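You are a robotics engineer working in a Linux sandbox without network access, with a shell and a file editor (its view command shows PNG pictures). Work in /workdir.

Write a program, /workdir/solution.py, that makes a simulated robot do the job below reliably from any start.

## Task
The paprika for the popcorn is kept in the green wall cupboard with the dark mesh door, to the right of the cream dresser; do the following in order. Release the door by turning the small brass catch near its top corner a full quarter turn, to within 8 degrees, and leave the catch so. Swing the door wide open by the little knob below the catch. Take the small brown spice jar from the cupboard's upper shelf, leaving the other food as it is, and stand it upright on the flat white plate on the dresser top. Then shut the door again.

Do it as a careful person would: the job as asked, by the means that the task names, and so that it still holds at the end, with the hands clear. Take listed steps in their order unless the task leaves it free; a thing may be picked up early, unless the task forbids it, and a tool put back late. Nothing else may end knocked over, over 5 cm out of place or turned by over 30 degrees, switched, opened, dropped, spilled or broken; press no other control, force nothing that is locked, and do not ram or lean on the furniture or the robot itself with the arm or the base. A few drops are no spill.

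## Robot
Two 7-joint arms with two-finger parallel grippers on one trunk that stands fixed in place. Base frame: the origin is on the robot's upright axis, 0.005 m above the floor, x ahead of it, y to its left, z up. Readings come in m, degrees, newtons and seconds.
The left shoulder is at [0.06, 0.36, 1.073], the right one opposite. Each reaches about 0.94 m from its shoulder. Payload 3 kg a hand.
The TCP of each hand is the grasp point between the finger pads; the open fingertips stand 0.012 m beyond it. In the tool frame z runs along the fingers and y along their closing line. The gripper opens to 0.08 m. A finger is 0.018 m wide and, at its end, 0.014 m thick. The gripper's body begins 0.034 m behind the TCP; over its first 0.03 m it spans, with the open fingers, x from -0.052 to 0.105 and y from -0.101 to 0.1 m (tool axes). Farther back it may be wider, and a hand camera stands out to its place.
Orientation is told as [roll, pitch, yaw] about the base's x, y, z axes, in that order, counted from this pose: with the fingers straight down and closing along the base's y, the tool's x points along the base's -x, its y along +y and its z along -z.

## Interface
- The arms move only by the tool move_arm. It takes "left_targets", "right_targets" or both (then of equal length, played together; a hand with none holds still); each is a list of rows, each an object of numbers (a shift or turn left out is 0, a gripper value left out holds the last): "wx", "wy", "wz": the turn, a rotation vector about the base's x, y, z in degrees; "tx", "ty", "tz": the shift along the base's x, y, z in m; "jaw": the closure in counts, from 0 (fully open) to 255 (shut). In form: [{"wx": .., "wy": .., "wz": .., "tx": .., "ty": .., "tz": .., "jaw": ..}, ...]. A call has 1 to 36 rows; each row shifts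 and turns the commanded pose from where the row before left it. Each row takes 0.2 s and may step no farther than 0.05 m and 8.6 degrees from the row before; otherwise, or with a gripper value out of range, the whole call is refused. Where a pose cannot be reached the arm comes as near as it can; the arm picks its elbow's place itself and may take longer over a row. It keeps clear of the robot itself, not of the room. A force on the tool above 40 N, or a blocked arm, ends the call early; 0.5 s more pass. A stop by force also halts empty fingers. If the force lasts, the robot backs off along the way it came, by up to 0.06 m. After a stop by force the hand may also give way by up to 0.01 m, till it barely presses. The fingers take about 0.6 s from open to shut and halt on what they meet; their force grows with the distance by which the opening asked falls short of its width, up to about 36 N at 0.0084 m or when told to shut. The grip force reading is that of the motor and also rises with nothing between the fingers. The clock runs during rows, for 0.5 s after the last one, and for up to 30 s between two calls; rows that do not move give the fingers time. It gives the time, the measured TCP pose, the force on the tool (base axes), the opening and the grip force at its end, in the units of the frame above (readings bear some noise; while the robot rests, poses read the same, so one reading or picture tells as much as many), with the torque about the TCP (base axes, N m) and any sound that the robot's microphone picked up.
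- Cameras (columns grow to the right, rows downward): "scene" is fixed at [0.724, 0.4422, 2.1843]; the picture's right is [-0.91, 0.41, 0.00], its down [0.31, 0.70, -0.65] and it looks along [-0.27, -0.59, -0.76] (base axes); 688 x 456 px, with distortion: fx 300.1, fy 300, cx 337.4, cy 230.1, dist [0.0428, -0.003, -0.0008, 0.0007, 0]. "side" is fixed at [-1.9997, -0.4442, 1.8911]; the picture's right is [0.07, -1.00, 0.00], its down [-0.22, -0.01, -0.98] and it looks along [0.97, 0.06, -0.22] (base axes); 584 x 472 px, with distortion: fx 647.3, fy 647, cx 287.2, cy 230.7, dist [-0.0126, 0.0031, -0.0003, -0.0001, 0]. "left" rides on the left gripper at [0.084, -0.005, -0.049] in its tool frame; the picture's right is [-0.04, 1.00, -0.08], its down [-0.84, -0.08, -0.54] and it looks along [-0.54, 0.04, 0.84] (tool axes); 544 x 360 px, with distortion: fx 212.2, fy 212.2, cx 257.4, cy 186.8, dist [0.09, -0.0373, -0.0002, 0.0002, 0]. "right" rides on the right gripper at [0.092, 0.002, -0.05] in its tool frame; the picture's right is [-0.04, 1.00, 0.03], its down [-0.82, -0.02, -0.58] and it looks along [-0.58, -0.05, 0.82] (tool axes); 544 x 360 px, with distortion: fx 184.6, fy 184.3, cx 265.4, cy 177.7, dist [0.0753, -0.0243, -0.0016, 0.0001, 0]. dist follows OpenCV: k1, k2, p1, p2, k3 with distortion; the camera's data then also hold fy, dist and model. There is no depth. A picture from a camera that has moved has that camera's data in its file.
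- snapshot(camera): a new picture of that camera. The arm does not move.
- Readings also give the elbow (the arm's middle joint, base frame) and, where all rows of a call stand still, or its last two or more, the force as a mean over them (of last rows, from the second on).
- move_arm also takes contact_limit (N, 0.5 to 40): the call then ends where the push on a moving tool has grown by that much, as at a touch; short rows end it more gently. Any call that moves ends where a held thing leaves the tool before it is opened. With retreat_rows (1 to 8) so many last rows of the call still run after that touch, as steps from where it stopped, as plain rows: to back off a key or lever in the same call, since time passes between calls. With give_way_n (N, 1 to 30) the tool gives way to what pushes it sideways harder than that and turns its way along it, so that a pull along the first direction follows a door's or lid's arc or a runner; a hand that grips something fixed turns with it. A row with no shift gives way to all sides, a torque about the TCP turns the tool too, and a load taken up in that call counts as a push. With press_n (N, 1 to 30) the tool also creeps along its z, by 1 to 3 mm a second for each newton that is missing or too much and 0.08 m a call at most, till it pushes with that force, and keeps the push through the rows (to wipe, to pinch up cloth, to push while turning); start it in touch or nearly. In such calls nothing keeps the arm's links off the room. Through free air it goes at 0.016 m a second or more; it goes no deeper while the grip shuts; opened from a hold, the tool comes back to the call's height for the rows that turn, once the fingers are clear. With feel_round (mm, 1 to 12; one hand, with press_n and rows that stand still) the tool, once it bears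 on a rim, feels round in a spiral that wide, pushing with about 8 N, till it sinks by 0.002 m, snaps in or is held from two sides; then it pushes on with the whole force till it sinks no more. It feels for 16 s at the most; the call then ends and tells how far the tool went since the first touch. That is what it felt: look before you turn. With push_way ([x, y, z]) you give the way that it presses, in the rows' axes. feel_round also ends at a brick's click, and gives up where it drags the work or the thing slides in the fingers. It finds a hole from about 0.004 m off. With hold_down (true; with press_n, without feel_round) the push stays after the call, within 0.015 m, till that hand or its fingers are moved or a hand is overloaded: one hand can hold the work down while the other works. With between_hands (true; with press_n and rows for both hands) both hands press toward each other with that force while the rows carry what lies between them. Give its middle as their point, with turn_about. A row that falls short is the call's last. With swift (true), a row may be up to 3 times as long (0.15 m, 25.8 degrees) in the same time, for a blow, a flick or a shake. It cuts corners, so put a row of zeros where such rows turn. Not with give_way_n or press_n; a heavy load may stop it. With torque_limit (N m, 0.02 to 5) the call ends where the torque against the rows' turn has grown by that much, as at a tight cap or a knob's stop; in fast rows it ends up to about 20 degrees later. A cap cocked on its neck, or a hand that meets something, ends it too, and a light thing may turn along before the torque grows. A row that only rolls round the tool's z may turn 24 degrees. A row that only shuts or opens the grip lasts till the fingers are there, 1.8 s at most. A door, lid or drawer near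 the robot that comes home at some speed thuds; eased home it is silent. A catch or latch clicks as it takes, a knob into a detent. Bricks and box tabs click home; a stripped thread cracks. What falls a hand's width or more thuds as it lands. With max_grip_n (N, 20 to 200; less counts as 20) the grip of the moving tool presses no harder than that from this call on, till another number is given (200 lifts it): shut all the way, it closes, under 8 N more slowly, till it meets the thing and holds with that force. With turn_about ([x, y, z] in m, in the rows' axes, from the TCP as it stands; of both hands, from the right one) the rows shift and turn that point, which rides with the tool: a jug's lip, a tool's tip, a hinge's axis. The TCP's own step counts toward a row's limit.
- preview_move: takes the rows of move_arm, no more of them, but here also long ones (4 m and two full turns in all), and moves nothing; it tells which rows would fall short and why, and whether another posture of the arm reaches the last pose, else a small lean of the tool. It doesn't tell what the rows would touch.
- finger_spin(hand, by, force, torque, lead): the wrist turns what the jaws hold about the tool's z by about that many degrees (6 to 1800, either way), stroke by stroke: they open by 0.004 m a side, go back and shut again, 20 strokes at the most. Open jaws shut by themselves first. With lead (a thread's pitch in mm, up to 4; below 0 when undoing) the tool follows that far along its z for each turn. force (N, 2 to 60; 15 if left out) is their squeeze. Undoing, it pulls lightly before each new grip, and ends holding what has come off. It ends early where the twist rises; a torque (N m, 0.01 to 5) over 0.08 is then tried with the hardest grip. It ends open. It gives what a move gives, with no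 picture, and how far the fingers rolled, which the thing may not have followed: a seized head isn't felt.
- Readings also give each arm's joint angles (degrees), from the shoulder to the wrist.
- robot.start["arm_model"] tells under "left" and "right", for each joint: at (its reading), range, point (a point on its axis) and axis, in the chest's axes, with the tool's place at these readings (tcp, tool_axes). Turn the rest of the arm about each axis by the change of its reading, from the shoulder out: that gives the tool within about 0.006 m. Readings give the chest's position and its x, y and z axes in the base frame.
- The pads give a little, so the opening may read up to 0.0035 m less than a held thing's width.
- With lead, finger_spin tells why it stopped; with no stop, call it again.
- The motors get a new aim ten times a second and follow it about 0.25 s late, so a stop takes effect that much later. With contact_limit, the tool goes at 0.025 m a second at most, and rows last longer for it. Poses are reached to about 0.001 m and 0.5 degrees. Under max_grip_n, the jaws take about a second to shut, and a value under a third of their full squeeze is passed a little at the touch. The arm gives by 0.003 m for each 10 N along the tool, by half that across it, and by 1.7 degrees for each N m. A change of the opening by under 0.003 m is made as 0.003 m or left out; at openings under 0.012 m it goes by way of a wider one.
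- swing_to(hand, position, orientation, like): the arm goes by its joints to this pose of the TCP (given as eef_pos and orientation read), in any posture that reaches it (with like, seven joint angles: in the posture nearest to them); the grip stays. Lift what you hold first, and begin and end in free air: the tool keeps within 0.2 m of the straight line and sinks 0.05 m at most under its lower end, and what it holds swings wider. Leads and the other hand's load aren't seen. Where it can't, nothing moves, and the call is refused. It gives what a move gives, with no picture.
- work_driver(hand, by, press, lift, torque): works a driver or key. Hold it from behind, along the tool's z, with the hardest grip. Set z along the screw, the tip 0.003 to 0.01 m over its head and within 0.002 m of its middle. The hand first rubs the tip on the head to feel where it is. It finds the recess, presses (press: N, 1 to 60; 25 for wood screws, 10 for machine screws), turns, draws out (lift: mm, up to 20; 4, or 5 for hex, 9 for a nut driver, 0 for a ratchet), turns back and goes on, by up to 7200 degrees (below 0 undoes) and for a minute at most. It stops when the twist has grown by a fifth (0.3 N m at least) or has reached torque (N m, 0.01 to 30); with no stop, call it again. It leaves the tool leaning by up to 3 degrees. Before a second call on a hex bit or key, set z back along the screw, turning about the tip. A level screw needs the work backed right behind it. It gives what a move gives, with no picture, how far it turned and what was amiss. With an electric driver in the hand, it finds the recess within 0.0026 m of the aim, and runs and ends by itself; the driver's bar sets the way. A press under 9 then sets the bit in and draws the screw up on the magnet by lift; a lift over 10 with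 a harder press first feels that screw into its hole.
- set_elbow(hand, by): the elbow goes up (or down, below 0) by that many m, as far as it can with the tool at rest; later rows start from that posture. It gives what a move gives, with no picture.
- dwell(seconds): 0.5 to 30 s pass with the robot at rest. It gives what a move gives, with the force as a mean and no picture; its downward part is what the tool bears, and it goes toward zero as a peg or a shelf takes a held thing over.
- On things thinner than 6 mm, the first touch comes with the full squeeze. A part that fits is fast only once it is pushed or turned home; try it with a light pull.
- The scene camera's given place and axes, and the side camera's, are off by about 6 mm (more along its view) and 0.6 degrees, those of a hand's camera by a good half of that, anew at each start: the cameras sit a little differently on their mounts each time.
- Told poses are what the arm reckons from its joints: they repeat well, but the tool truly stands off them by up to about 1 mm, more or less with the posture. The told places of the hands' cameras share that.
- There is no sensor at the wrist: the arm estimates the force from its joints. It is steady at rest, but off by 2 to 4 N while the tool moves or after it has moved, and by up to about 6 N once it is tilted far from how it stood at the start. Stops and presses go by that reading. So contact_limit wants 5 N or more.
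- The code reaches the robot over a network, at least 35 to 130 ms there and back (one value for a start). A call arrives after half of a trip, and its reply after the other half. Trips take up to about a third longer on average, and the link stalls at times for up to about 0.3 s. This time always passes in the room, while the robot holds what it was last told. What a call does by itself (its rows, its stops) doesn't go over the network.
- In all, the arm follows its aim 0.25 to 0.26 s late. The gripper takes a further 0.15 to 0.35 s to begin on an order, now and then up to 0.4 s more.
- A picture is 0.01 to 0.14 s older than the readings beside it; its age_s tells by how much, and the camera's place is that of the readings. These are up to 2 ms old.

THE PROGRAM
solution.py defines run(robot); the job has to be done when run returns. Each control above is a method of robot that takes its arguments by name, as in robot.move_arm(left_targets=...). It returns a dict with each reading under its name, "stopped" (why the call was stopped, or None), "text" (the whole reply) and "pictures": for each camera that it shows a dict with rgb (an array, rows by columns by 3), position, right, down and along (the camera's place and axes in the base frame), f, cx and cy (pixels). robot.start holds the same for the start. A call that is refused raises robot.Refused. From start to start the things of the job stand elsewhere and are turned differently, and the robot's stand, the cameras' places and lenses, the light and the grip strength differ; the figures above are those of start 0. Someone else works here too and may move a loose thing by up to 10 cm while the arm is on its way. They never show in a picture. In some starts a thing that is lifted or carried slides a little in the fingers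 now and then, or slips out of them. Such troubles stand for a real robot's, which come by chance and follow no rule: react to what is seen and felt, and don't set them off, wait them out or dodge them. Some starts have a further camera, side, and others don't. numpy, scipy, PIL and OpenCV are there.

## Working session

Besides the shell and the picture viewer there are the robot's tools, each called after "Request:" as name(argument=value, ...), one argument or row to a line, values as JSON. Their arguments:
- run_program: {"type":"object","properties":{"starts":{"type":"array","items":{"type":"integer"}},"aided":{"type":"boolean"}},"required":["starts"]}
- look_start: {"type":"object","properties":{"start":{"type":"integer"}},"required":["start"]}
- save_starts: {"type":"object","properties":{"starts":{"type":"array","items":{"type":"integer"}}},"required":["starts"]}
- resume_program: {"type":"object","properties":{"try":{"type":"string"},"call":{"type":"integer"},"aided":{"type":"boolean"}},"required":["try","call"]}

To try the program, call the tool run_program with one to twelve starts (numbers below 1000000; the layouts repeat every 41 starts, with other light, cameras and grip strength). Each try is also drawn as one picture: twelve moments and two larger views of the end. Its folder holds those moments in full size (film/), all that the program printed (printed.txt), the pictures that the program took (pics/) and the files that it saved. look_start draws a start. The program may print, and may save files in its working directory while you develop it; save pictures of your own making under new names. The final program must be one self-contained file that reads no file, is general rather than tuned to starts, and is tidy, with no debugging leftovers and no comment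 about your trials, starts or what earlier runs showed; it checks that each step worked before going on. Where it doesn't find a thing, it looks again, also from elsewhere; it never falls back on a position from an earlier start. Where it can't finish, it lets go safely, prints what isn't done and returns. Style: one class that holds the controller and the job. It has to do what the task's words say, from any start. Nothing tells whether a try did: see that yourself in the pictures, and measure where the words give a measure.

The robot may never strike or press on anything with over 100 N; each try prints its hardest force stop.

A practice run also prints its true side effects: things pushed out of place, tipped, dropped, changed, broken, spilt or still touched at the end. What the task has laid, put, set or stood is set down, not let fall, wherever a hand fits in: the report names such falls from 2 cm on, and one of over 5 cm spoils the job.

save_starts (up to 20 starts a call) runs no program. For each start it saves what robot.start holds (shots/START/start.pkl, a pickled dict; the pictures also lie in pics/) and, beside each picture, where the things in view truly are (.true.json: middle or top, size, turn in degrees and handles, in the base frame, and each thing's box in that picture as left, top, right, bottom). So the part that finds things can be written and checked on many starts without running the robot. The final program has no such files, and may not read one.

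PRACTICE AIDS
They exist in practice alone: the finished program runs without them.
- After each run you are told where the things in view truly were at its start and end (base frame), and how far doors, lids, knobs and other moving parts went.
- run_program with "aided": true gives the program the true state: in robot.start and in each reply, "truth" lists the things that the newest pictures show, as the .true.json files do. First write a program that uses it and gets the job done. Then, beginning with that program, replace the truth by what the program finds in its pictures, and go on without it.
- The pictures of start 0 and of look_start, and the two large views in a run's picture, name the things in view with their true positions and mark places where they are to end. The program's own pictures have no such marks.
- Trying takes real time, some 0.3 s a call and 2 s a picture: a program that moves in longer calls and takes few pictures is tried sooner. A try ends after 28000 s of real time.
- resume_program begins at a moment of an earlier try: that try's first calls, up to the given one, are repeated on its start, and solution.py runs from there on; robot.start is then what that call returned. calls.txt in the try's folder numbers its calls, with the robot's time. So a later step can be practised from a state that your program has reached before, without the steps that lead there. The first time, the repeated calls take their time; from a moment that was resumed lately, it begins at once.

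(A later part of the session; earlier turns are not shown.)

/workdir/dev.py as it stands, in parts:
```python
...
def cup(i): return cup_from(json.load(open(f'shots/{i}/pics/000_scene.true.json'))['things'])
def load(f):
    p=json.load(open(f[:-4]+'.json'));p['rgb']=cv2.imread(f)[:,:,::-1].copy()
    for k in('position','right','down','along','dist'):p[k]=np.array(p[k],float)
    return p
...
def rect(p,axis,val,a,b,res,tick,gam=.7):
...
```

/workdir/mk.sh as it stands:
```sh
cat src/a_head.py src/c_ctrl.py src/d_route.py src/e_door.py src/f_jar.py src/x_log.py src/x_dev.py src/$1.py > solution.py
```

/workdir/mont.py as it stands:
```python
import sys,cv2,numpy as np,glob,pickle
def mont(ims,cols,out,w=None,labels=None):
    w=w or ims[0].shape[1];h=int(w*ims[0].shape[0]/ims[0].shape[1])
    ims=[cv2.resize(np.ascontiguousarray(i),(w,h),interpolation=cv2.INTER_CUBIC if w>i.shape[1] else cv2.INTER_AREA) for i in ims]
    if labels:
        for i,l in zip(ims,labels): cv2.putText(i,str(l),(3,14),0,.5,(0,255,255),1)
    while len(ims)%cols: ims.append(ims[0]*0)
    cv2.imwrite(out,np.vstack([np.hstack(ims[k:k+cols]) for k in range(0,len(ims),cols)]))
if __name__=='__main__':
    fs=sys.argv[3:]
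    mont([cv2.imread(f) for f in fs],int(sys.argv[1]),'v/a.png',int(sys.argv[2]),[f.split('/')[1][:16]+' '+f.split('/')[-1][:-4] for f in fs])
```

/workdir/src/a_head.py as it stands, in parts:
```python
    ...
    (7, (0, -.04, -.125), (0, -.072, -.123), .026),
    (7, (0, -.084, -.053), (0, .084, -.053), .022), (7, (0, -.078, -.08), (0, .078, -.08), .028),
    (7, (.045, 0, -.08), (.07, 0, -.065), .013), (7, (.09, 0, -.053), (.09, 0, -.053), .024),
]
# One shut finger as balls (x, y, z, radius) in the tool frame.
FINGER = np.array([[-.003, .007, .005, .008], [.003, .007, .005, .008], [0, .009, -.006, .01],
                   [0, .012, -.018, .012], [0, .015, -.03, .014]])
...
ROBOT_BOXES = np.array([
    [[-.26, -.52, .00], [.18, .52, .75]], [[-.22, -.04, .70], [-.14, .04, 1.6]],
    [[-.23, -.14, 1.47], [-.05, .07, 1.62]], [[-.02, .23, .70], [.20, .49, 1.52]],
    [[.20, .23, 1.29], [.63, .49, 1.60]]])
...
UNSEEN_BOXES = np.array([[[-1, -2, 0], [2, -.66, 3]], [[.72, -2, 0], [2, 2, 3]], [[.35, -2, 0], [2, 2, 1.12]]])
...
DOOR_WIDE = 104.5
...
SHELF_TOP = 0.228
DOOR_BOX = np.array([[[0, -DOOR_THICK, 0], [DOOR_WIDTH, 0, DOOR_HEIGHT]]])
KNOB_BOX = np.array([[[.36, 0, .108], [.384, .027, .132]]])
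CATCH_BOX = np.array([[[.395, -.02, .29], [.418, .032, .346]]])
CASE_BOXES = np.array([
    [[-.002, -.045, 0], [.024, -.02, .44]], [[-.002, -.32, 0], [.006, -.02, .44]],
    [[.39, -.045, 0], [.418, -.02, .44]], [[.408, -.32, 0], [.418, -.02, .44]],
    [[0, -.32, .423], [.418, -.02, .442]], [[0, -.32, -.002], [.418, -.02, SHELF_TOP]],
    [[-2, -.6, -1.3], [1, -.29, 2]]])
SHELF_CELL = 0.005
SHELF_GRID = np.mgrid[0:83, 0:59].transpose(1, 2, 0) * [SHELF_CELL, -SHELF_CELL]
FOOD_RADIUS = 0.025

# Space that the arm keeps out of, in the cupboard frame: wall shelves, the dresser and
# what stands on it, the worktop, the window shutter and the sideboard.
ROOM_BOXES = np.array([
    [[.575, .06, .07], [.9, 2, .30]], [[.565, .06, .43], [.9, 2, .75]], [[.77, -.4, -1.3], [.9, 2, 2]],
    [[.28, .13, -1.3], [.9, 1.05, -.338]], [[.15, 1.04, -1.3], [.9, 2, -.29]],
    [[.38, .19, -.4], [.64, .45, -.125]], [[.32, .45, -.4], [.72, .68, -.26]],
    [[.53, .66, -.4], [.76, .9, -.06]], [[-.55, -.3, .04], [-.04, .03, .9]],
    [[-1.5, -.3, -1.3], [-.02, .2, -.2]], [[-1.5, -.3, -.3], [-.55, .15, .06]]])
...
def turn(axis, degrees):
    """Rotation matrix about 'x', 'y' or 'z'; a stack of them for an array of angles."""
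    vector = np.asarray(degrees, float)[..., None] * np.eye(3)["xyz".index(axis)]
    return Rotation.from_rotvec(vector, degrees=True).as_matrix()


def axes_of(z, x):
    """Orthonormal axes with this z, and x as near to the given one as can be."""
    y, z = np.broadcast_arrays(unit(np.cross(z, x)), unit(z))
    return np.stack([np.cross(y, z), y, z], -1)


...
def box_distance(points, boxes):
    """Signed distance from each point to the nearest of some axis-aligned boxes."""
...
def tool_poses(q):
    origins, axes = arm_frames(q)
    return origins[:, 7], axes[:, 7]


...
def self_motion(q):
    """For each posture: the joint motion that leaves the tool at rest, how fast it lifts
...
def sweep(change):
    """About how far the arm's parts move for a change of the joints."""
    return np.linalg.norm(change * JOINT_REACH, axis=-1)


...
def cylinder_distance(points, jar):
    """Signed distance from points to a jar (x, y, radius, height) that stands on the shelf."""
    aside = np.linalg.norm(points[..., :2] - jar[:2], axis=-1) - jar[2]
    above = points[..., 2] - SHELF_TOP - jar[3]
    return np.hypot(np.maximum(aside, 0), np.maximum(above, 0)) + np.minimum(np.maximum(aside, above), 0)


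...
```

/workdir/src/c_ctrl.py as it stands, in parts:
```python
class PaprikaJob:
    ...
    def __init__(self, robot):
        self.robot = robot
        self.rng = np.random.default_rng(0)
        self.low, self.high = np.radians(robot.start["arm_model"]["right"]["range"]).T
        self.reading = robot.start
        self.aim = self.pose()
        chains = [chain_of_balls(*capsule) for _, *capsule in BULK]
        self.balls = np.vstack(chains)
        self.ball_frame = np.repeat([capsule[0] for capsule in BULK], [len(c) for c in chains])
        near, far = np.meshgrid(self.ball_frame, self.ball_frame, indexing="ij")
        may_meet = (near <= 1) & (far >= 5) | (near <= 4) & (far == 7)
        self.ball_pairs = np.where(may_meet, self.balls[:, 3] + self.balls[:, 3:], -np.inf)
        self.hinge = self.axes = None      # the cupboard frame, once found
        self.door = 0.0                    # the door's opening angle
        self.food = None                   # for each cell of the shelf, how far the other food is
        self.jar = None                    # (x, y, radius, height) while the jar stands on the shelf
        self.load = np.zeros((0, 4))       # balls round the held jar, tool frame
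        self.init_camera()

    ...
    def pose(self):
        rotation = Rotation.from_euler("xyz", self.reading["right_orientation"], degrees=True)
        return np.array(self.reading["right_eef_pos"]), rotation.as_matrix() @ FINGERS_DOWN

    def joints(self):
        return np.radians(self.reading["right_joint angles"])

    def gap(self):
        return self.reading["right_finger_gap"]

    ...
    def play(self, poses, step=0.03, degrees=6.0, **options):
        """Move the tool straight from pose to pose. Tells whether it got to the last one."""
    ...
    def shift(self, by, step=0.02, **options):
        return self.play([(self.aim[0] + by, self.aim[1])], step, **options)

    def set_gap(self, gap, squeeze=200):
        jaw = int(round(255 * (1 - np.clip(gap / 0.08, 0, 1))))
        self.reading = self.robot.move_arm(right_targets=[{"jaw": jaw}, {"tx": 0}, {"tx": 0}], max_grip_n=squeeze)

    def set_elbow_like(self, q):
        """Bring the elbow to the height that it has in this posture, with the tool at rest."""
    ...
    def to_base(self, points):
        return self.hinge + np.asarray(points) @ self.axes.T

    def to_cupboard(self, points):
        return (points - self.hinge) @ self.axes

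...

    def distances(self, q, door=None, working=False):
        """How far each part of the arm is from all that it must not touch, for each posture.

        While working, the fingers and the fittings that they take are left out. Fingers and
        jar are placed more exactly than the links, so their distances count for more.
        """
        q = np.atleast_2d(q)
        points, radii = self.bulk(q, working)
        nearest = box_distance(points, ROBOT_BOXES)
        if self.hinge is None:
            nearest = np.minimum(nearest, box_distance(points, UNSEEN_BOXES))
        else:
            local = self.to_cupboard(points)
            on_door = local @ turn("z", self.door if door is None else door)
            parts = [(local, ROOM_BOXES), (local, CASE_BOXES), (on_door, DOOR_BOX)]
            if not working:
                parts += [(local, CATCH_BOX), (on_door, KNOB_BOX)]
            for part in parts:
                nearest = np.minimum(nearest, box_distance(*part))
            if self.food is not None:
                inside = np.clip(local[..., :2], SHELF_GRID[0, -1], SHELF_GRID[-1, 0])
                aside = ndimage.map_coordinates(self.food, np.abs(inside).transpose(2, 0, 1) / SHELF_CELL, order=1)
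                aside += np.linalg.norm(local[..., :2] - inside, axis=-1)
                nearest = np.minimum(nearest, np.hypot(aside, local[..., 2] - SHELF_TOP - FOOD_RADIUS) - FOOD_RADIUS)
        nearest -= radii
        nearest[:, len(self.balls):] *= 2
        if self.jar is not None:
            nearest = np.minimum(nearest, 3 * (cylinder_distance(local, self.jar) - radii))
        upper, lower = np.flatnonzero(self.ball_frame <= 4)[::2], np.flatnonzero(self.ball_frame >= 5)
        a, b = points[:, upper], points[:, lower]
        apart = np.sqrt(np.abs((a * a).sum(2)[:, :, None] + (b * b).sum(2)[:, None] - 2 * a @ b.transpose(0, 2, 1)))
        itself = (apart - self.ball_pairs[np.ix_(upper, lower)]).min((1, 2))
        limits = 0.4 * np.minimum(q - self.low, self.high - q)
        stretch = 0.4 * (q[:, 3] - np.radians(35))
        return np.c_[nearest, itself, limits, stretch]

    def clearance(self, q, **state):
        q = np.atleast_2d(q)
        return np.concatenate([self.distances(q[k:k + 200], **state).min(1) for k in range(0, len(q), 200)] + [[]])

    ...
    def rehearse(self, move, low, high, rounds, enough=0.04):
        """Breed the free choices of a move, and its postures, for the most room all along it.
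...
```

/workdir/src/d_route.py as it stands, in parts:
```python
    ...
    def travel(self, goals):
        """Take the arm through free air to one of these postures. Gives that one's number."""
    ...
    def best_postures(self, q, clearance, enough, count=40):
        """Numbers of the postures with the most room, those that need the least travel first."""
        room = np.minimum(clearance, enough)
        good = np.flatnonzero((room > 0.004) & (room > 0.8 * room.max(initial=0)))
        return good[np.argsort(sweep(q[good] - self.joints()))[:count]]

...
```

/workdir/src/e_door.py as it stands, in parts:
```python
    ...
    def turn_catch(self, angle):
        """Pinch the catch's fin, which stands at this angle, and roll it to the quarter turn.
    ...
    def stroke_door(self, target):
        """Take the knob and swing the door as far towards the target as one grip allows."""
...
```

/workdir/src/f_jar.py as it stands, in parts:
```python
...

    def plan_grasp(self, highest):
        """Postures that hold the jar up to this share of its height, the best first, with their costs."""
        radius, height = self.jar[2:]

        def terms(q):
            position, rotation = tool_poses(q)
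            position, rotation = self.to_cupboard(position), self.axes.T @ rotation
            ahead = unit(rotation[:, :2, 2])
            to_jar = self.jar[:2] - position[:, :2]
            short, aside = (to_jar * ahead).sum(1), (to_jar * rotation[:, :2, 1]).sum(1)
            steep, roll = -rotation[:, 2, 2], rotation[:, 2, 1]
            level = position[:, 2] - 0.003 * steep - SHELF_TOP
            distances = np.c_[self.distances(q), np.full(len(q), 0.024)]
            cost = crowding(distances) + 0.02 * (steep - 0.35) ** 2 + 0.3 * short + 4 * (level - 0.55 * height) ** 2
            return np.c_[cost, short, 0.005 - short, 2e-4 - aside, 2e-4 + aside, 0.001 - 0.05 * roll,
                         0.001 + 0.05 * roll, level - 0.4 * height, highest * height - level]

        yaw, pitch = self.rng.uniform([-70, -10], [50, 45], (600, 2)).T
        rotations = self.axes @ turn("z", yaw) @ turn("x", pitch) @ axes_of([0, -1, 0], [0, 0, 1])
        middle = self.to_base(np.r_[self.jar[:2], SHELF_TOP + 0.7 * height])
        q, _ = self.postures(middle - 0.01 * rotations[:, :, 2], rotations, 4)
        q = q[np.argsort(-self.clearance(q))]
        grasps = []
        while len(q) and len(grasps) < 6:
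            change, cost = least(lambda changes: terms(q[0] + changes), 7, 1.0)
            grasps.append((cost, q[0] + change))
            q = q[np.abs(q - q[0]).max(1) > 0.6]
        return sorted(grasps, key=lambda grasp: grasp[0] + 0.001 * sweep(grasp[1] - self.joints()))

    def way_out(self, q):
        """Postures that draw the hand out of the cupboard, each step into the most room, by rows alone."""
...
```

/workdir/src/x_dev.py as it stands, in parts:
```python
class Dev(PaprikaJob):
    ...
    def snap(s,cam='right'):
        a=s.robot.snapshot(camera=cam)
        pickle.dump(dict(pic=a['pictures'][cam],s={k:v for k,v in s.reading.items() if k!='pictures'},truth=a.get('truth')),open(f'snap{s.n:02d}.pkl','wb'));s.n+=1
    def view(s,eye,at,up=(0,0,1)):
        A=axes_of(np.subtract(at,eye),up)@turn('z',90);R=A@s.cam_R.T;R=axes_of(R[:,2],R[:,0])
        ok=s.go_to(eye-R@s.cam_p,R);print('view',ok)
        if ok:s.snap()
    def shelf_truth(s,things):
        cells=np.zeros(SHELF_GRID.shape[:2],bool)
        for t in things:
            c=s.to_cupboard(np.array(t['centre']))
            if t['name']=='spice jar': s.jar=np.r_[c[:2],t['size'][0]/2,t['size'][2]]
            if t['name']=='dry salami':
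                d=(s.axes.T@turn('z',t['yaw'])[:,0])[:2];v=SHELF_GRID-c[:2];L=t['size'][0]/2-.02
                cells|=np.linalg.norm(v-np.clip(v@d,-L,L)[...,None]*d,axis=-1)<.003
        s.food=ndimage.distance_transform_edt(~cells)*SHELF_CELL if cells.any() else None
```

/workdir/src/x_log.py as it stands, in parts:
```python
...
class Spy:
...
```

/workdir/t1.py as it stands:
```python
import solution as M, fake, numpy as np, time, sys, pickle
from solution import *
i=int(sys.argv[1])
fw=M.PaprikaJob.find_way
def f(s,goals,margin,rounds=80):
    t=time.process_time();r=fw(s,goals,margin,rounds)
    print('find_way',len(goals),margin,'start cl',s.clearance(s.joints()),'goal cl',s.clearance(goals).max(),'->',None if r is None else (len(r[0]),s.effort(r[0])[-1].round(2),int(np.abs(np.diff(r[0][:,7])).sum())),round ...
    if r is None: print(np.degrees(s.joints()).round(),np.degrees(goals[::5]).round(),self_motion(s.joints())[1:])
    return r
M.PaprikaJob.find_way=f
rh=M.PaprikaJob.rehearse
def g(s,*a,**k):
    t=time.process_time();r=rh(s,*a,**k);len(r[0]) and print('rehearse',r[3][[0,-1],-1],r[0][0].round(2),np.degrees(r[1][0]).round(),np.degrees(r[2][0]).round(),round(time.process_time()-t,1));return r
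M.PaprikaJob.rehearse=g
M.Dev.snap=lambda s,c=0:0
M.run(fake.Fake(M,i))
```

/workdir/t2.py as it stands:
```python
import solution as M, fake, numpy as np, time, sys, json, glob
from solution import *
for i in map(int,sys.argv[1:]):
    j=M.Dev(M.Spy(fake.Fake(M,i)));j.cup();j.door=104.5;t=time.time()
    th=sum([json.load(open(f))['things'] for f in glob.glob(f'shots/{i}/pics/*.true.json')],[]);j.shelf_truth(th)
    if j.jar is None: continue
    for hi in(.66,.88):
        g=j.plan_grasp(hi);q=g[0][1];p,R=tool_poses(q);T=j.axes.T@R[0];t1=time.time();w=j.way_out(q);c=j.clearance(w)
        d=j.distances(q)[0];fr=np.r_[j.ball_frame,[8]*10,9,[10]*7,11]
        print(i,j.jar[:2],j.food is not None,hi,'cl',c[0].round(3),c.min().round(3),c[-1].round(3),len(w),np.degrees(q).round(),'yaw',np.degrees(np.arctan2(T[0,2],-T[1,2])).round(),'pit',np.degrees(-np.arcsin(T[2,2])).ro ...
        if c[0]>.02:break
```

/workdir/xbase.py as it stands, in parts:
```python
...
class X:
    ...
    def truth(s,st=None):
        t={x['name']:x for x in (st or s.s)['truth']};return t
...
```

View /workdir/v/a.png

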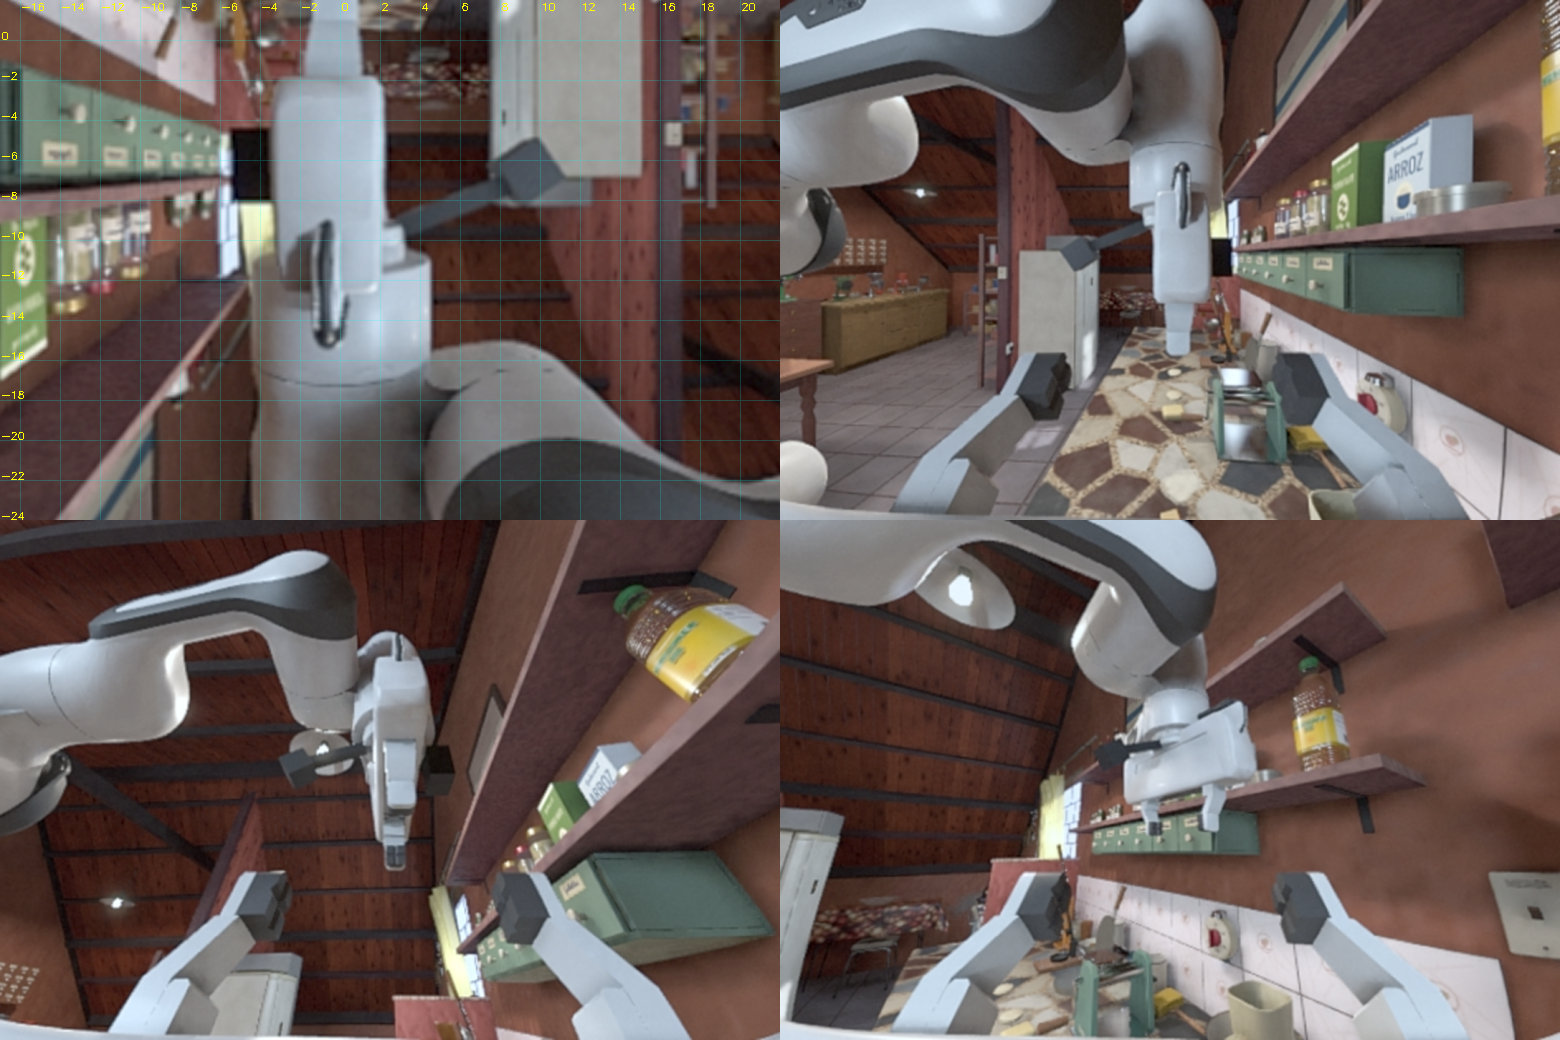

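```bash
cd /workdir && python3 - <<'E'
s=open('/workdir/src/a_head.py').read()
a=s.index("    (7, (0, -.084, -.053)");b=s.index("]\n# One shut finger")
s=s[:a]+'''    (7, (-.009, -.089, -.046), (-.009, .089, -.046), .013), (7, (.009, -.089, -.046), (.009, .089, -.046), .013),
    (7, (0, -.04, -.08), (0, .04, -.08), .028),
    (7, (0, -.062, -.076), (0, -.082, -.08), .024), (7, (0, .062, -.076), (0, .08, -.08), .024),
    (7, (-.041, -.011, -.055), (-.041, .011, -.055), .013), (7, (-.041, -.011, -.071), (-.041, .011, -.071), .013),
    (7, (.04, 0, -.09), (.065, 0, -.078), .01), (7, (.09, -.008, -.065), (.09, .008, -.065), .019),
'''+s[b:]
s=s.replace("[[-.003, .007, .005, .008], [.003, .007, .005, .008]","[[-.003, .008, .005, .009], [.003, .008, .005, .009]")
open('/workdir/src/a_head.py','w').write(s)
s=open('/workdir/src/c_ctrl.py').read()
s=s.replace("""        nearest = box_distance(points, ROBOT_BOXES)
        if self.hinge is None:
            nearest = np.minimum(nearest, box_distance(points, UNSEEN_BOXES))
        else:
            local = self.to_cupboard(points)
            on_door = local @ turn("z", self.door if door is None else door)
            parts = [(local, ROOM_BOXES), (local, CASE_BOXES), (on_door, DOOR_BOX)]
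            if not working:
                parts += [(local, CATCH_BOX), (on_door, KNOB_BOX)]
            for part in parts:
                nearest = np.minimum(nearest, box_distance(*part))
""","""        nearest = box_distance(points, ROBOT_BOXES) - radii
        if self.hinge is None:
            nearest = np.minimum(nearest, box_distance(points, UNSEEN_BOXES) - radii)
        else:
            local = self.to_cupboard(points)
            on_door = local @ turn("z", self.door if door is None else door)
            parts = [(local, ROOM_BOXES), (on_door, DOOR_BOX)]
            if not working:
                parts += [(local, CATCH_BOX), (on_door, KNOB_BOX)]
            nearest = np.min([nearest, self.from_case(local, radii), *[box_distance(*part) - radii for part in parts]], 0)
@@""")
a=s.index("@@");b=s.index("        upper, lower = ")
s=s[:a]+s[b:]
s=s.replace("""left out. Fingers and
        jar are placed more exactly than the links, so their distances count for more.
""","""left out.
""")
s=s.replace("    def distances(self",'''    def from_case(self, points, radii):
        """How far the arm's balls are from the cupboard and its contents.

        In there the hand is placed more exactly than the links, so its distances count double.
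        """
        nearest = box_distance(points, CASE_BOXES) - radii
        if self.food is not None:
            inside = np.clip(points[..., :2], SHELF_GRID[0, -1], SHELF_GRID[-1, 0])
            aside = ndimage.map_coordinates(self.food, np.abs(inside).transpose(2, 0, 1) / SHELF_CELL, order=1)
            aside += np.linalg.norm(points[..., :2] - inside, axis=-1)
            above = points[..., 2] - SHELF_TOP - FOOD_RADIUS
            nearest = np.minimum(nearest, np.hypot(aside, above) - FOOD_RADIUS - radii)
            nearest[:, np.sum(self.ball_frame < 7):] *= 2
        if self.jar is not None:
            nearest = np.minimum(nearest, 4 * (cylinder_distance(points, self.jar) - radii))
        return nearest

    def distances(self''')
open('/workdir/src/c_ctrl.py','w').write(s)
s=open('/workdir/src/f_jar.py').read()
s=s.replace("def plan_grasp(self, highest)","def plan_grasp(self, highest, askew, offset)").replace("2e-4 - aside, 2e-4 + aside, 0.001 - 0.05 * roll","offset - aside, offset + aside, 0.05 * (askew - roll)").replace("0.001 + 0.05 * roll","0.05 * (askew + roll)")
s=s.replace("0.02 * (steep - 0.35) ** 2","0.02 * (steep - 0.4) ** 2 + 0.01 * roll ** 2")
open('/workdir/src/f_jar.py','w').write(s)
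s=open('/workdir/src/x_dev.py').read()
s=s.replace("if cells.any() else None","if cells.any() else np.ones(cells.shape)")
open('/workdir/src/x_dev.py','w').write(s)
s=open('/workdir/t2.py').read()
s=s.replace("for hi in(.66,.88)","for hi in((.66,.02,2e-4),(.88,.02,2e-4),(.88,.02,.012),(.88,.5,2e-4),(.88,.5,.012))").replace("plan_grasp(hi)","plan_grasp(*hi)").replace("j.food is not None","j.food.min()<.5").replace("'z',","'roll',np.degrees(np.arcsin(T[2,1])).round(),'z',").replace(",round(t1-t,1),round(time.time()-t1,1)","").replace("c[0]>.02","c[0]>.018").replace(",c[-1].round(3),len(w),np.degrees(q).round()","").replace("fr[d<d.min()+.003]","np.unique(fr[d<d.min()+.003])")
open('/workdir/t2.py','w').write(s)
E
sh mk.sh x_t1
export OMP_NUM_THREADS=1 OPENBLAS_NUM_THREADS=1; (python3 t2.py 0 1 2 3 4 5 6 7 8 9 > /tmp/a.txt 2>&1 &  python3 t2.py 10 11 12 13 14 15 16 17 18 19 > /tmp/b.txt 2>&1; wait); cat /tmp/a.txt /tmp/b.txt | tr -s ' '
```

```text
0 [ 0.1719 -0.0451] True (0.66, 0.02, 0.0002) cl 0.027 0.027 yaw 25.0 pit 19.0 roll -1.0 z 0.65 [7]
1 [ 0.0814 -0.0453] False (0.66, 0.02, 0.0002) cl 0.024 0.024 yaw -46.0 pit 14.0 roll -1.0 z 0.62 [8]
2 [ 0.0564 -0.0709] False (0.66, 0.02, 0.0002) cl 0.011 0.011 yaw -68.0 pit 15.0 roll -1.0 z 0.6 [4 8]
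2 [ 0.0564 -0.0709] False (0.88, 0.02, 0.0002) cl 0.011 0.011 yaw -68.0 pit 15.0 roll -1.0 z 0.6 [4 8]
2 [ 0.0564 -0.0709] False (0.88, 0.02, 0.012) cl 0.013 0.013 yaw -63.0 pit 17.0 roll -1.0 z 0.6 [8]
2 [ 0.0564 -0.0709] False (0.88, 0.5, 0.0002) cl 0.023 0.023 yaw -60.0 pit 23.0 roll -30.0 z 0.64 [4 7 8]
3 [ 0.1534 -0.2499] True (0.66, 0.02, 0.0002) cl -0.032 -0.056 yaw 25.0 pit 23.0 roll -0.0 z 0.52 [4 5]
3 [ 0.1534 -0.2499] True (0.88, 0.02, 0.0002) cl -0.032 -0.055 yaw 25.0 pit 23.0 roll -0.0 z 0.5 [4 5]
3 [ 0.1534 -0.2499] True (0.88, 0.02, 0.012) cl -0.031 -0.056 yaw 29.0 pit 23.0 roll -0.0 z 0.53 [4 5]
3 [ 0.1534 -0.2499] True (0.88, 0.5, 0.0002) cl -0.031 -0.057 yaw 25.0 pit 23.0 roll -0.0 z 0.51 [4 5]
3 [ 0.1534 -0.2499] True (0.88, 0.5, 0.012) cl -0.031 -0.056 yaw 29.0 pit 23.0 roll -1.0 z 0.53 [4 5]
4 [ 0.1434 -0.0895] True (0.66, 0.02, 0.0002) cl 0.024 0.024 yaw 3.0 pit 22.0 roll -1.0 z 0.67 [7]
5 [ 0.1617 -0.1328] False (0.66, 0.02, 0.0002) cl 0.032 0.032 yaw 0.0 pit 19.0 roll 0.0 z 0.62 [7]
6 [ 0.0456 -0.1217] True (0.66, 0.02, 0.0002) cl 0.006 0.006 yaw -59.0 pit 14.0 roll -1.0 z 0.67 [1 4 7]
6 [ 0.0456 -0.1217] True (0.88, 0.02, 0.0002) cl 0.006 0.006 yaw -59.0 pit 14.0 roll -1.0 z 0.68 [1 4 7]
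6 [ 0.0456 -0.1217] True (0.88, 0.02, 0.012) cl 0.006 0.006 yaw -55.0 pit 14.0 roll -1.0 z 0.69 [1 4 7]
6 [ 0.0456 -0.1217] True (0.88, 0.5, 0.0002) cl 0.013 0.013 yaw -53.0 pit 20.0 roll -26.0 z 0.69 [1 4 7]
6 [ 0.0456 -0.1217] True (0.88, 0.5, 0.012) cl 0.013 0.013 yaw -49.0 pit 23.0 roll -27.0 z 0.69 [1 4 7]
7 [ 0.1056 -0.2058] False (0.66, 0.02, 0.0002) cl 0.009 0.009 yaw -8.0 pit 26.0 roll -1.0 z 0.62 [4 5 7]
7 [ 0.1056 -0.2058] False (0.88, 0.02, 0.0002) cl 0.008 0.008 yaw -8.0 pit 26.0 roll -1.0 z 0.62 [4 5 7]
7 [ 0.1056 -0.2058] False (0.88, 0.02, 0.012) cl 0.015 0.015 yaw -0.0 pit 24.0 roll -1.0 z 0.62 [4 5 7]
7 [ 0.1056 -0.2058] False (0.88, 0.5, 0.0002) cl 0.015 0.015 yaw -1.0 pit 23.0 roll -28.0 z 0.71 [4 5 7]
7 [ 0.1056 -0.2058] False (0.88, 0.5, 0.012) cl 0.016 0.016 yaw 1.0 pit 24.0 roll -11.0 z 0.62 [4 5 7]
8 [ 0.0821 -0.1087] False (0.66, 0.02, 0.0002) cl 0.023 0.023 yaw -43.0 pit 18.0 roll -1.0 z 0.63 [4 7]
10 [ 0.1149 -0.1882] True (0.66, 0.02, 0.0002) cl 0.011 0.011 yaw -0.0 pit 24.0 roll 1.0 z 0.67 [7]
10 [ 0.1149 -0.1882] True (0.88, 0.02, 0.0002) cl 0.012 0.012 yaw -1.0 pit 22.0 roll 1.0 z 0.72 [7]
10 [ 0.1149 -0.1882] True (0.88, 0.02, 0.012) cl 0.012 0.011 yaw 3.0 pit 22.0 roll 1.0 z 0.73 [7]
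10 [ 0.1149 -0.1882] True (0.88, 0.5, 0.0002) cl 0.015 0.012 yaw -2.0 pit 22.0 roll 5.0 z 0.73 [5 7]
10 [ 0.1149 -0.1882] True (0.88, 0.5, 0.012) cl 0.014 0.012 yaw -1.0 pit 22.0 roll 5.0 z 0.73 [7]
11 [ 0.1467 -0.0576] False (0.66, 0.02, 0.0002) cl 0.032 0.032 yaw -15.0 pit 16.0 roll 0.0 z 0.58 [7]
12 [ 0.0981 -0.0843] False (0.66, 0.02, 0.0002) cl 0.032 0.032 yaw -54.0 pit 22.0 roll -0.0 z 0.68 [7]
13 [ 0.0549 -0.1742] False (0.66, 0.02, 0.0002) cl -0.016 -0.016 yaw -36.0 pit 9.0 roll -1.0 z 0.5 [4 7]
13 [ 0.0549 -0.1742] False (0.88, 0.02, 0.0002) cl -0.017 -0.017 yaw -36.0 pit 9.0 roll -1.0 z 0.49 [4 7]
13 [ 0.0549 -0.1742] False (0.88, 0.02, 0.012) cl -0.014 -0.014 yaw -30.0 pit 11.0 roll -1.0 z 0.49 [4 7]
13 [ 0.0549 -0.1742] False (0.88, 0.5, 0.0002) cl -0.011 -0.011 yaw -29.0 pit 13.0 roll -30.0 z 0.61 [4 7]
13 [ 0.0549 -0.1742] False (0.88, 0.5, 0.012) cl -0.012 -0.012 yaw -23.0 pit 15.0 roll -24.0 z 0.51 [4 7]
14 [ 0.1131 -0.0643] True (0.66, 0.02, 0.0002) cl 0.03 0.03 yaw -50.0 pit 26.0 roll -1.0 z 0.62 [7]
15 [ 0.0549 -0.0699] False (0.66, 0.02, 0.0002) cl 0.014 0.014 yaw -73.0 pit 17.0 roll -1.0 z 0.64 [8]
15 [ 0.0549 -0.0699] False (0.88, 0.02, 0.0002) cl 0.015 0.015 yaw -73.0 pit 16.0 roll -1.0 z 0.65 [8]
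15 [ 0.0549 -0.0699] False (0.88, 0.02, 0.012) cl 0.016 0.016 yaw -68.0 pit 19.0 roll -1.0 z 0.63 [8]
15 [ 0.0549 -0.0699] False (0.88, 0.5, 0.0002) cl 0.025 0.025 yaw -67.0 pit 19.0 roll -29.0 z 0.68 [8]
16 [ 0.1101 -0.0852] True (0.66, 0.02, 0.0002) cl 0.032 0.032 yaw -38.0 pit 20.0 roll -1.0 z 0.63 [7]
17 [ 0.313 -0.0536] False (0.66, 0.02, 0.0002) cl 0.03 0.03 yaw 45.0 pit 21.0 roll -1.0 z 0.62 [7 9]
18 [ 0.1169 -0.2063] False (0.66, 0.02, 0.0002) cl 0.015 0.015 yaw -2.0 pit 23.0 roll -1.0 z 0.61 [4 5]
18 [ 0.1169 -0.2063] False (0.88, 0.02, 0.0002) cl 0.015 0.015 yaw -1.0 pit 23.0 roll -1.0 z 0.61 [4 5]
18 [ 0.1169 -0.2063] False (0.88, 0.02, 0.012) cl 0.017 0.017 yaw 5.0 pit 23.0 roll 1.0 z 0.61 [5]
18 [ 0.1169 -0.2063] False (0.88, 0.5, 0.0002) cl 0.016 0.016 yaw 1.0 pit 23.0 roll -19.0 z 0.6 [5]
18 [ 0.1169 -0.2063] False (0.88, 0.5, 0.012) cl 0.017 0.017 yaw 5.0 pit 23.0 roll 1.0 z 0.6 [5]
19 [ 0.0409 -0.1174] True (0.66, 0.02, 0.0002) cl -0.002 -0.002 yaw -59.0 pit 16.0 roll -1.0 z 0.67 [4 5 7]
19 [ 0.0409 -0.1174] True (0.88, 0.02, 0.0002) cl -0.002 -0.002 yaw -59.0 pit 16.0 roll -1.0 z 0.68 [4 5 7]
19 [ 0.0409 -0.1174] True (0.88, 0.02, 0.012) cl -0.001 -0.001 yaw -60.0 pit 17.0 roll -1.0 z 0.64 [4 5 7 8]
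19 [ 0.0409 -0.1174] True (0.88, 0.5, 0.0002) cl -0.015 -0.015 yaw -48.0 pit 16.0 roll -26.0 z 0.56 [2 4 7]
19 [ 0.0409 -0.1174] True (0.88, 0.5, 0.012) cl 0.009 0.009 yaw -51.0 pit 21.0 roll -27.0 z 0.68 [1 4 7]
```

```bash
cd /workdir && python3 - <<'E'
from dev import *
ims=[]
for i in range(20):
    h,C=cup(i);p=local(load(f'shots/{i}/pics/000_left.png'),h,C)
    ims.append(rect(p,2,-.335,(.1,.8),(.4,1.2),.0025,.1,.8))
    t=[x for f in glob.glob(f'shots/{i}/pics/*.true.json') for x in json.load(open(f))['things'] if 'plate' in x['name']][0]
    print(i,(C.T@(np.array(t['centre'])-h)).round(3),t['size'],end=' | ')
mont(ims,7,'v/a.png',None,list(range(20)))
E
```

```text
0 [ 0.417  0.89  -0.33 ] [0.226, 0.226, 0.02] | 1 [ 0.416  0.889 -0.33 ] [0.226, 0.226, 0.02] | 2 [ 0.416  0.889 -0.33 ] [0.226, 0.226, 0.02] | 3 [ 0.373  0.913 -0.33 ] [0.226, 0.226, 0.02] | 4 [ 0.417  0.889 -0.33 ] [0.226, 0.226, 0.02] | 5 [ 0.386  0.82  -0.33 ] [0.226, 0.226, 0.02] | 6 [ 0.417  0.889 -0.33 ] [0.226, 0.226, 0.02] | 7 [ 0.416  0.889 -0.33 ] [0.226, 0.226, 0.02] | 8 [ 0.399  0.839 -0.33 ] [0.226, 0.226, 0.02] | 9 [ 0.415  0.89  -0.33 ] [0.226, 0.226, 0.02] | 10 [ 0.381  0.929 -0.33 ] [0.226, 0.226, 0.02] | 11 [ 0.416  0.889 -0.33 ] [0.226, 0.226, 0.02] | 12 [ 0.415  0.89  -0.331] [0.226, 0.226, 0.02] | 13 [ 0.418  0.889 -0.33 ] [0.226, 0.226, 0.02] | 14 [ 0.418  0.889 -0.33 ] [0.226, 0.226, 0.02] | 15 [ 0.385  0.872 -0.33 ] [0.226, 0.226, 0.02] | 16 [ 0.417  0.889 -0.33 ] [0.226, 0.226, 0.02] | 17 [ 0.416  0.889 -0.33 ] [0.226, 0.226, 0.02] | 18 [ 0.417  0.889 -0.33 ] [0.226, 0.226, 0.02] | 19 [ 0.382  0.796 -0.33 ] [0.226, 0.226, 0.02] | 
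```

View /workdir/v/a.png

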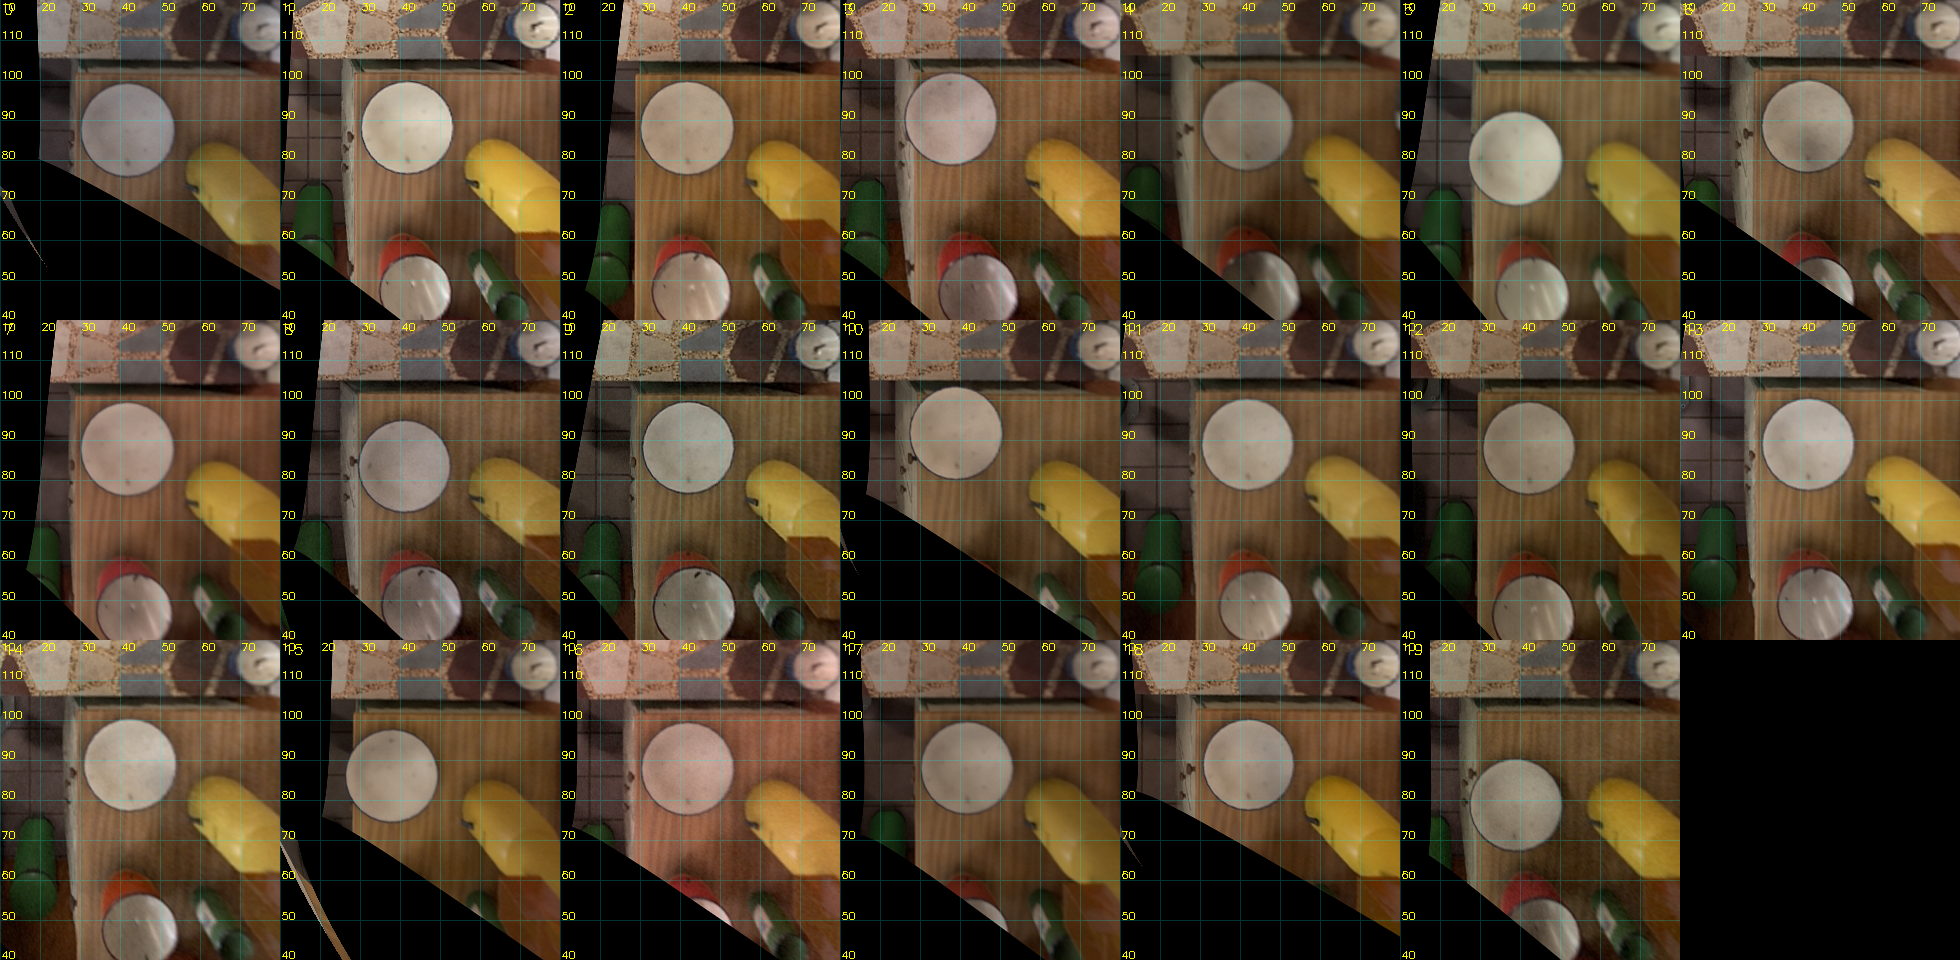

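```bash
cd /workdir && python3 - <<'E'
s=open('/workdir/src/a_head.py').read()
s=s.replace("[.72, .68, -.26]]","[.52, .655, -.26]]").replace("[[.53, .66, -.4], [.76, .9, -.06]]","[[.545, .45, -.4], [.76, .88, -.06]]")
s=s.replace("FOOD_RADIUS = 0.025\n","FOOD_RADIUS = 0.025\nPLATE_RADIUS, PLATE_DEPTH = 0.113, 0.013\n")
open('/workdir/src/a_head.py','w').write(s)
s=open('/workdir/src/c_ctrl.py').read()
s=s.replace("""        return np.c_[nearest, itself, limits, stretch]
""","""        upright = np.ones(len(q)) if self.held is None else 0.2 * axes[:, 7, 2] @ self.held[1]
        return np.c_[nearest, itself, limits, stretch, upright]
""").replace("""        self.load = np.zeros""","""        self.held = None                   # (foot, axis) of the held jar, tool frame
        self.load = np.zeros""")
open('/workdir/src/c_ctrl.py','w').write(s)
s=open('/workdir/src/f_jar.py').read()
s=s.replace('''    def plan_grasp(self, highest, askew, offset):
        """Postures that hold the jar up to this share of its height, the best first, with their costs."""''','''    def plan_grasp(self, askew, offset):
        """The postures with most room that hold the jar, at most so far askew (a sine) and off the middle."""''').replace("highest * height","0.66 * height")
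s=s.replace("""        return sorted(grasps, key=lambda grasp: grasp[0] + 0.001 * sweep(grasp[1] - self.joints()))
""","""        grasps.sort(key=lambda grasp: grasp[0] + 0.001 * sweep(grasp[1] - self.joints()))
        return [q for cost, q in grasps if np.isfinite(cost)]
""").replace("len(grasps) < 6","len(grasps) < 10")
s+='''
    def plan_way_in(self):
        """Postures from before the cupboard to the grasp. The hand is set askew only where it must be."""
        best, most = None, 0.0
        for askew, offset, enough in ((0.02, 2e-4, 0.012), (0.1, 0.005, 0.009), (0.3, 0.005, 0.007), (0.5, 0.008, 0)):
            for q in self.plan_grasp(askew, offset)[:3]:
                if self.clearance(q)[0] > most + 0.001:
                    way = self.way_out(q)[::-1]
                    if self.clearance(way).min() > most + 0.001:
                        best, most = way, self.clearance(way).min()
                if most > enough:
                    return best
        raise RuntimeError("the arm can't reach the jar without touching the cupboard")

    def thread(self, way):
        """Creep along a narrow way of postures, setting the elbow right where it strays."""
        for first in range(0, len(way) - 1, 4):
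            if abs(self_motion(self.joints())[1][0]) > 0.05 and not self.set_elbow_like(way[first]):
                return False
            if not self.play(zip(*tool_poses(way[first:first + 5])), 0.008, 3.0, contact_limit=10):
                return False
        return True

    def hold(self, foot, axis):
        """Note how the jar sits in the hand, by its foot and axis in the tool frame."""
        radius, height = self.jar_size
        ring = turn("z", np.arange(0, 360, 45))[:, :, 0] * (radius - 0.006)
        rims = np.vstack([ring + [0, 0, 0.007], ring + [0, 0, height - 0.007]])
        core = np.linspace([0, 0, radius, radius], [0, 0, height - radius, radius], 3)
        self.load = np.vstack([np.c_[rims, np.full(len(rims), 0.007)], core])
        self.load[:, :3] = foot + self.load[:, :3] @ axes_of(axis, [0, 1, 0]).T
        self.held = foot, axis

    def let_go(self):
        self.set_gap(0.08)
        self.held, self.load = None, np.zeros((0, 4))

    def holding(self):
        return self.gap() > 1.4 * self.jar_size[0]

    def back_out(self):
        return self.thread(self.way_out(self.joints()))

    def take_jar(self):
        """One go at the jar. Tells whether the hand is out of the cupboard with it."""
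        self.survey_shelf()
        planned, way = self.jar[:2].copy(), self.plan_way_in()
        self.travel(way[:1])
        positions, _ = tool_poses(way)
        near = np.flatnonzero(np.linalg.norm(positions - positions[-1], axis=1) > 0.045)[-1]
        for piece in (way[:near + 1], way[near:], way[-1:]):
            if not self.jar_still_at(planned) or not self.thread(piece):
                self.back_out()
                return False
        self.set_gap(0)
        self.jar_size = self.jar[2:]
        if self.holding():
            position, rotation = self.pose()
            self.hold((self.to_base(np.r_[self.jar[:2], SHELF_TOP]) - position) @ rotation, rotation[2])
            self.jar = None
            self.shift([0, 0, 0.006], contact_limit=12)
            self.see_held_jar()
            if self.back_out() and self.holding():
                return True
        self.let_go()
        self.back_out()
        return False

    # ---------------------------------------------------------------- standing it on the plate

    def stand_jar(self):
        """Carry the jar to the plate and lower it, upright, until the plate bears it."""
        def move(choices):
            rotation = self.axes @ turn("z", choices[..., 0]) @ axes_of(self.held[1], [0, 0, 1]).T
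            poses = [(plate + [0, 0, up] - rotation @ self.held[0], rotation) for up in (0.09, 0.05, 0.015)]
            return poses, [{"working": True}] * len(poses)

        plate = self.find_plate()
        choices, q, _, room = self.rehearse(move, [-10], [70], 3)
        best = self.best_postures(q, room[:, -1], 0.04)
        heading = choices[best[self.travel(q[best])]]
        self.see_held_jar()
        plate = self.find_plate()
        self.play(move(heading)[0][:2], 0.015)
        self.see_held_jar()
        self.play(move(heading)[0][2:], 0.01, contact_limit=6)
        self.shift([0, 0, -0.03], 0.001, contact_limit=5)
        self.see_held_jar()
        self.let_go()
        self.shift(-0.07 * self.aim[1][:, 2] + [0, 0, 0.03], 0.01)
'''
open('/workdir/src/f_jar.py','w').write(s)
E
cat > src/x_t5.py <<'E'
    def survey_shelf(s):
        W=s.to_base;s.set_gap(.08)
        s.tag='S';s.view(W([.30,.15,.39]),W([.22,-.15,.22]));s.view(W([.16,.14,.39]),W([.16,-.15,.22]));s.shelf_truth(s.robot.all)
    def jar_still_at(s,p):
        s.tag='J';s.snap();c=s.to_cupboard(np.array(s.robot.truth['spice jar']['centre']));print('jar',c);return np.linalg.norm(c[:2]-p)<.004
    def see_held_jar(s):
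        s.tag='H';s.snap();t=s.robot.truth['spice jar'];P,R=s.pose();print('held',(np.array(t['centre'])-P)@R,t.get('tilt'),'expect',s.held[0]+s.held[1]*s.jar_size[1]/2,s.gap())
    def find_plate(s):
        s.tag='P';s.snap('left');t=s.robot.truth['enamel plate'];return np.r_[t['centre'][:2],t['foot_top_z'][0]+.007]
    def approach(s,poses):
        s.play(poses[:1]);s.tag='A';s.snap();return super().approach(poses)
    def plan_way_in(s):
        w=super().plan_way_in();T=s.axes.T@tool_poses(w[-1])[1][0];print('way in',s.clearance(w).min(),'roll',T[2,1],'pitch',T[2,2]);return w
def run(robot):
    j=Dev(Spy(robot));j.cup();t=time.process_time;W=j.to_base
    if j.pose()[0][1]<-.55: j.play([(np.array([.25,-.53,1.31]),j.pose()[1])])
    j.tag='V'
    j.view(np.array([.46,-.34,1.44]),[.46,-.8,1.36])
    j.view(W([.12,.28,.38]),W([.24,0,.18]))
    j.view(W([.31,.27,.26]),W([.30,0,.24]),-j.axes[:,0])
    j.turn_catch(0);j.tag='C';j.snap()
    if j.robot.truth['meat safe catch']['now']<80: return
    for k in range(2):
        if j.door<95: j.stroke_door(DOOR_WIDE);print('door',j.door,'cpu',t());j.tag='O';j.snap()
    try:
        if j.take_jar() or j.take_jar(): j.stand_jar();j.tag='E';j.snap();j.snap('left')
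    except RuntimeError as e: print('ERR',e)
    j.food=j.jar=None
    for k in range(2):
        if j.door>1: j.stroke_door(0);print('door',j.door,'cpu',t());j.tag='Z';j.snap()
    print(' '*2500)
E
sed -i "s/open(f'snap{s.n:02d}.pkl'/open(f'snap{s.n:02d}{s.tag}.pkl'/; s/^    n=0/    n=0;tag=''/" src/x_dev.py; sh mk.sh x_t5
export OMP_NUM_THREADS=1 OPENBLAS_NUM_THREADS=1; for i in 0 6 10; do timeout 150 python3 t1.py $i 2>&1 | cut -c1-170 | grep -E "^(find|door|reh|way|Run|Trace|[A-Z]|  File)" ; done
```

```text
rehearse [0.0585 0.0585] [0.95] [ 53.   6. -83.  86. -83.  64.  -4.] [ 39.  11. -72.  80. -76.  61. -99.] 0.9
find_way 40 0.05 start cl [0.025] goal cl 0.031000000000000194 -> (18, np.float64(0.5), 0) 0.2
rehearse [0.0585 0.0587] [1.] [ -77.   13.   65.   80. -101.   83.   -5.] [ -69.   17.   61.   74. -104.   85. -100.] 0.9
find_way 40 0.05 start cl [0.022] goal cl 0.03100005483060525 -> (24, np.float64(0.67), 0) 0.2
rehearse [0.0586 0.06  ] [0.46] [ -62.   15.   53.   75. -101.   83.   -6.] [ -55.   19.   50.   68. -104.   85. -101.] 1.0
find_way 40 0.05 start cl [0.033] goal cl 0.031000000000069486 -> (16, np.float64(0.44), 0) 0.2
```

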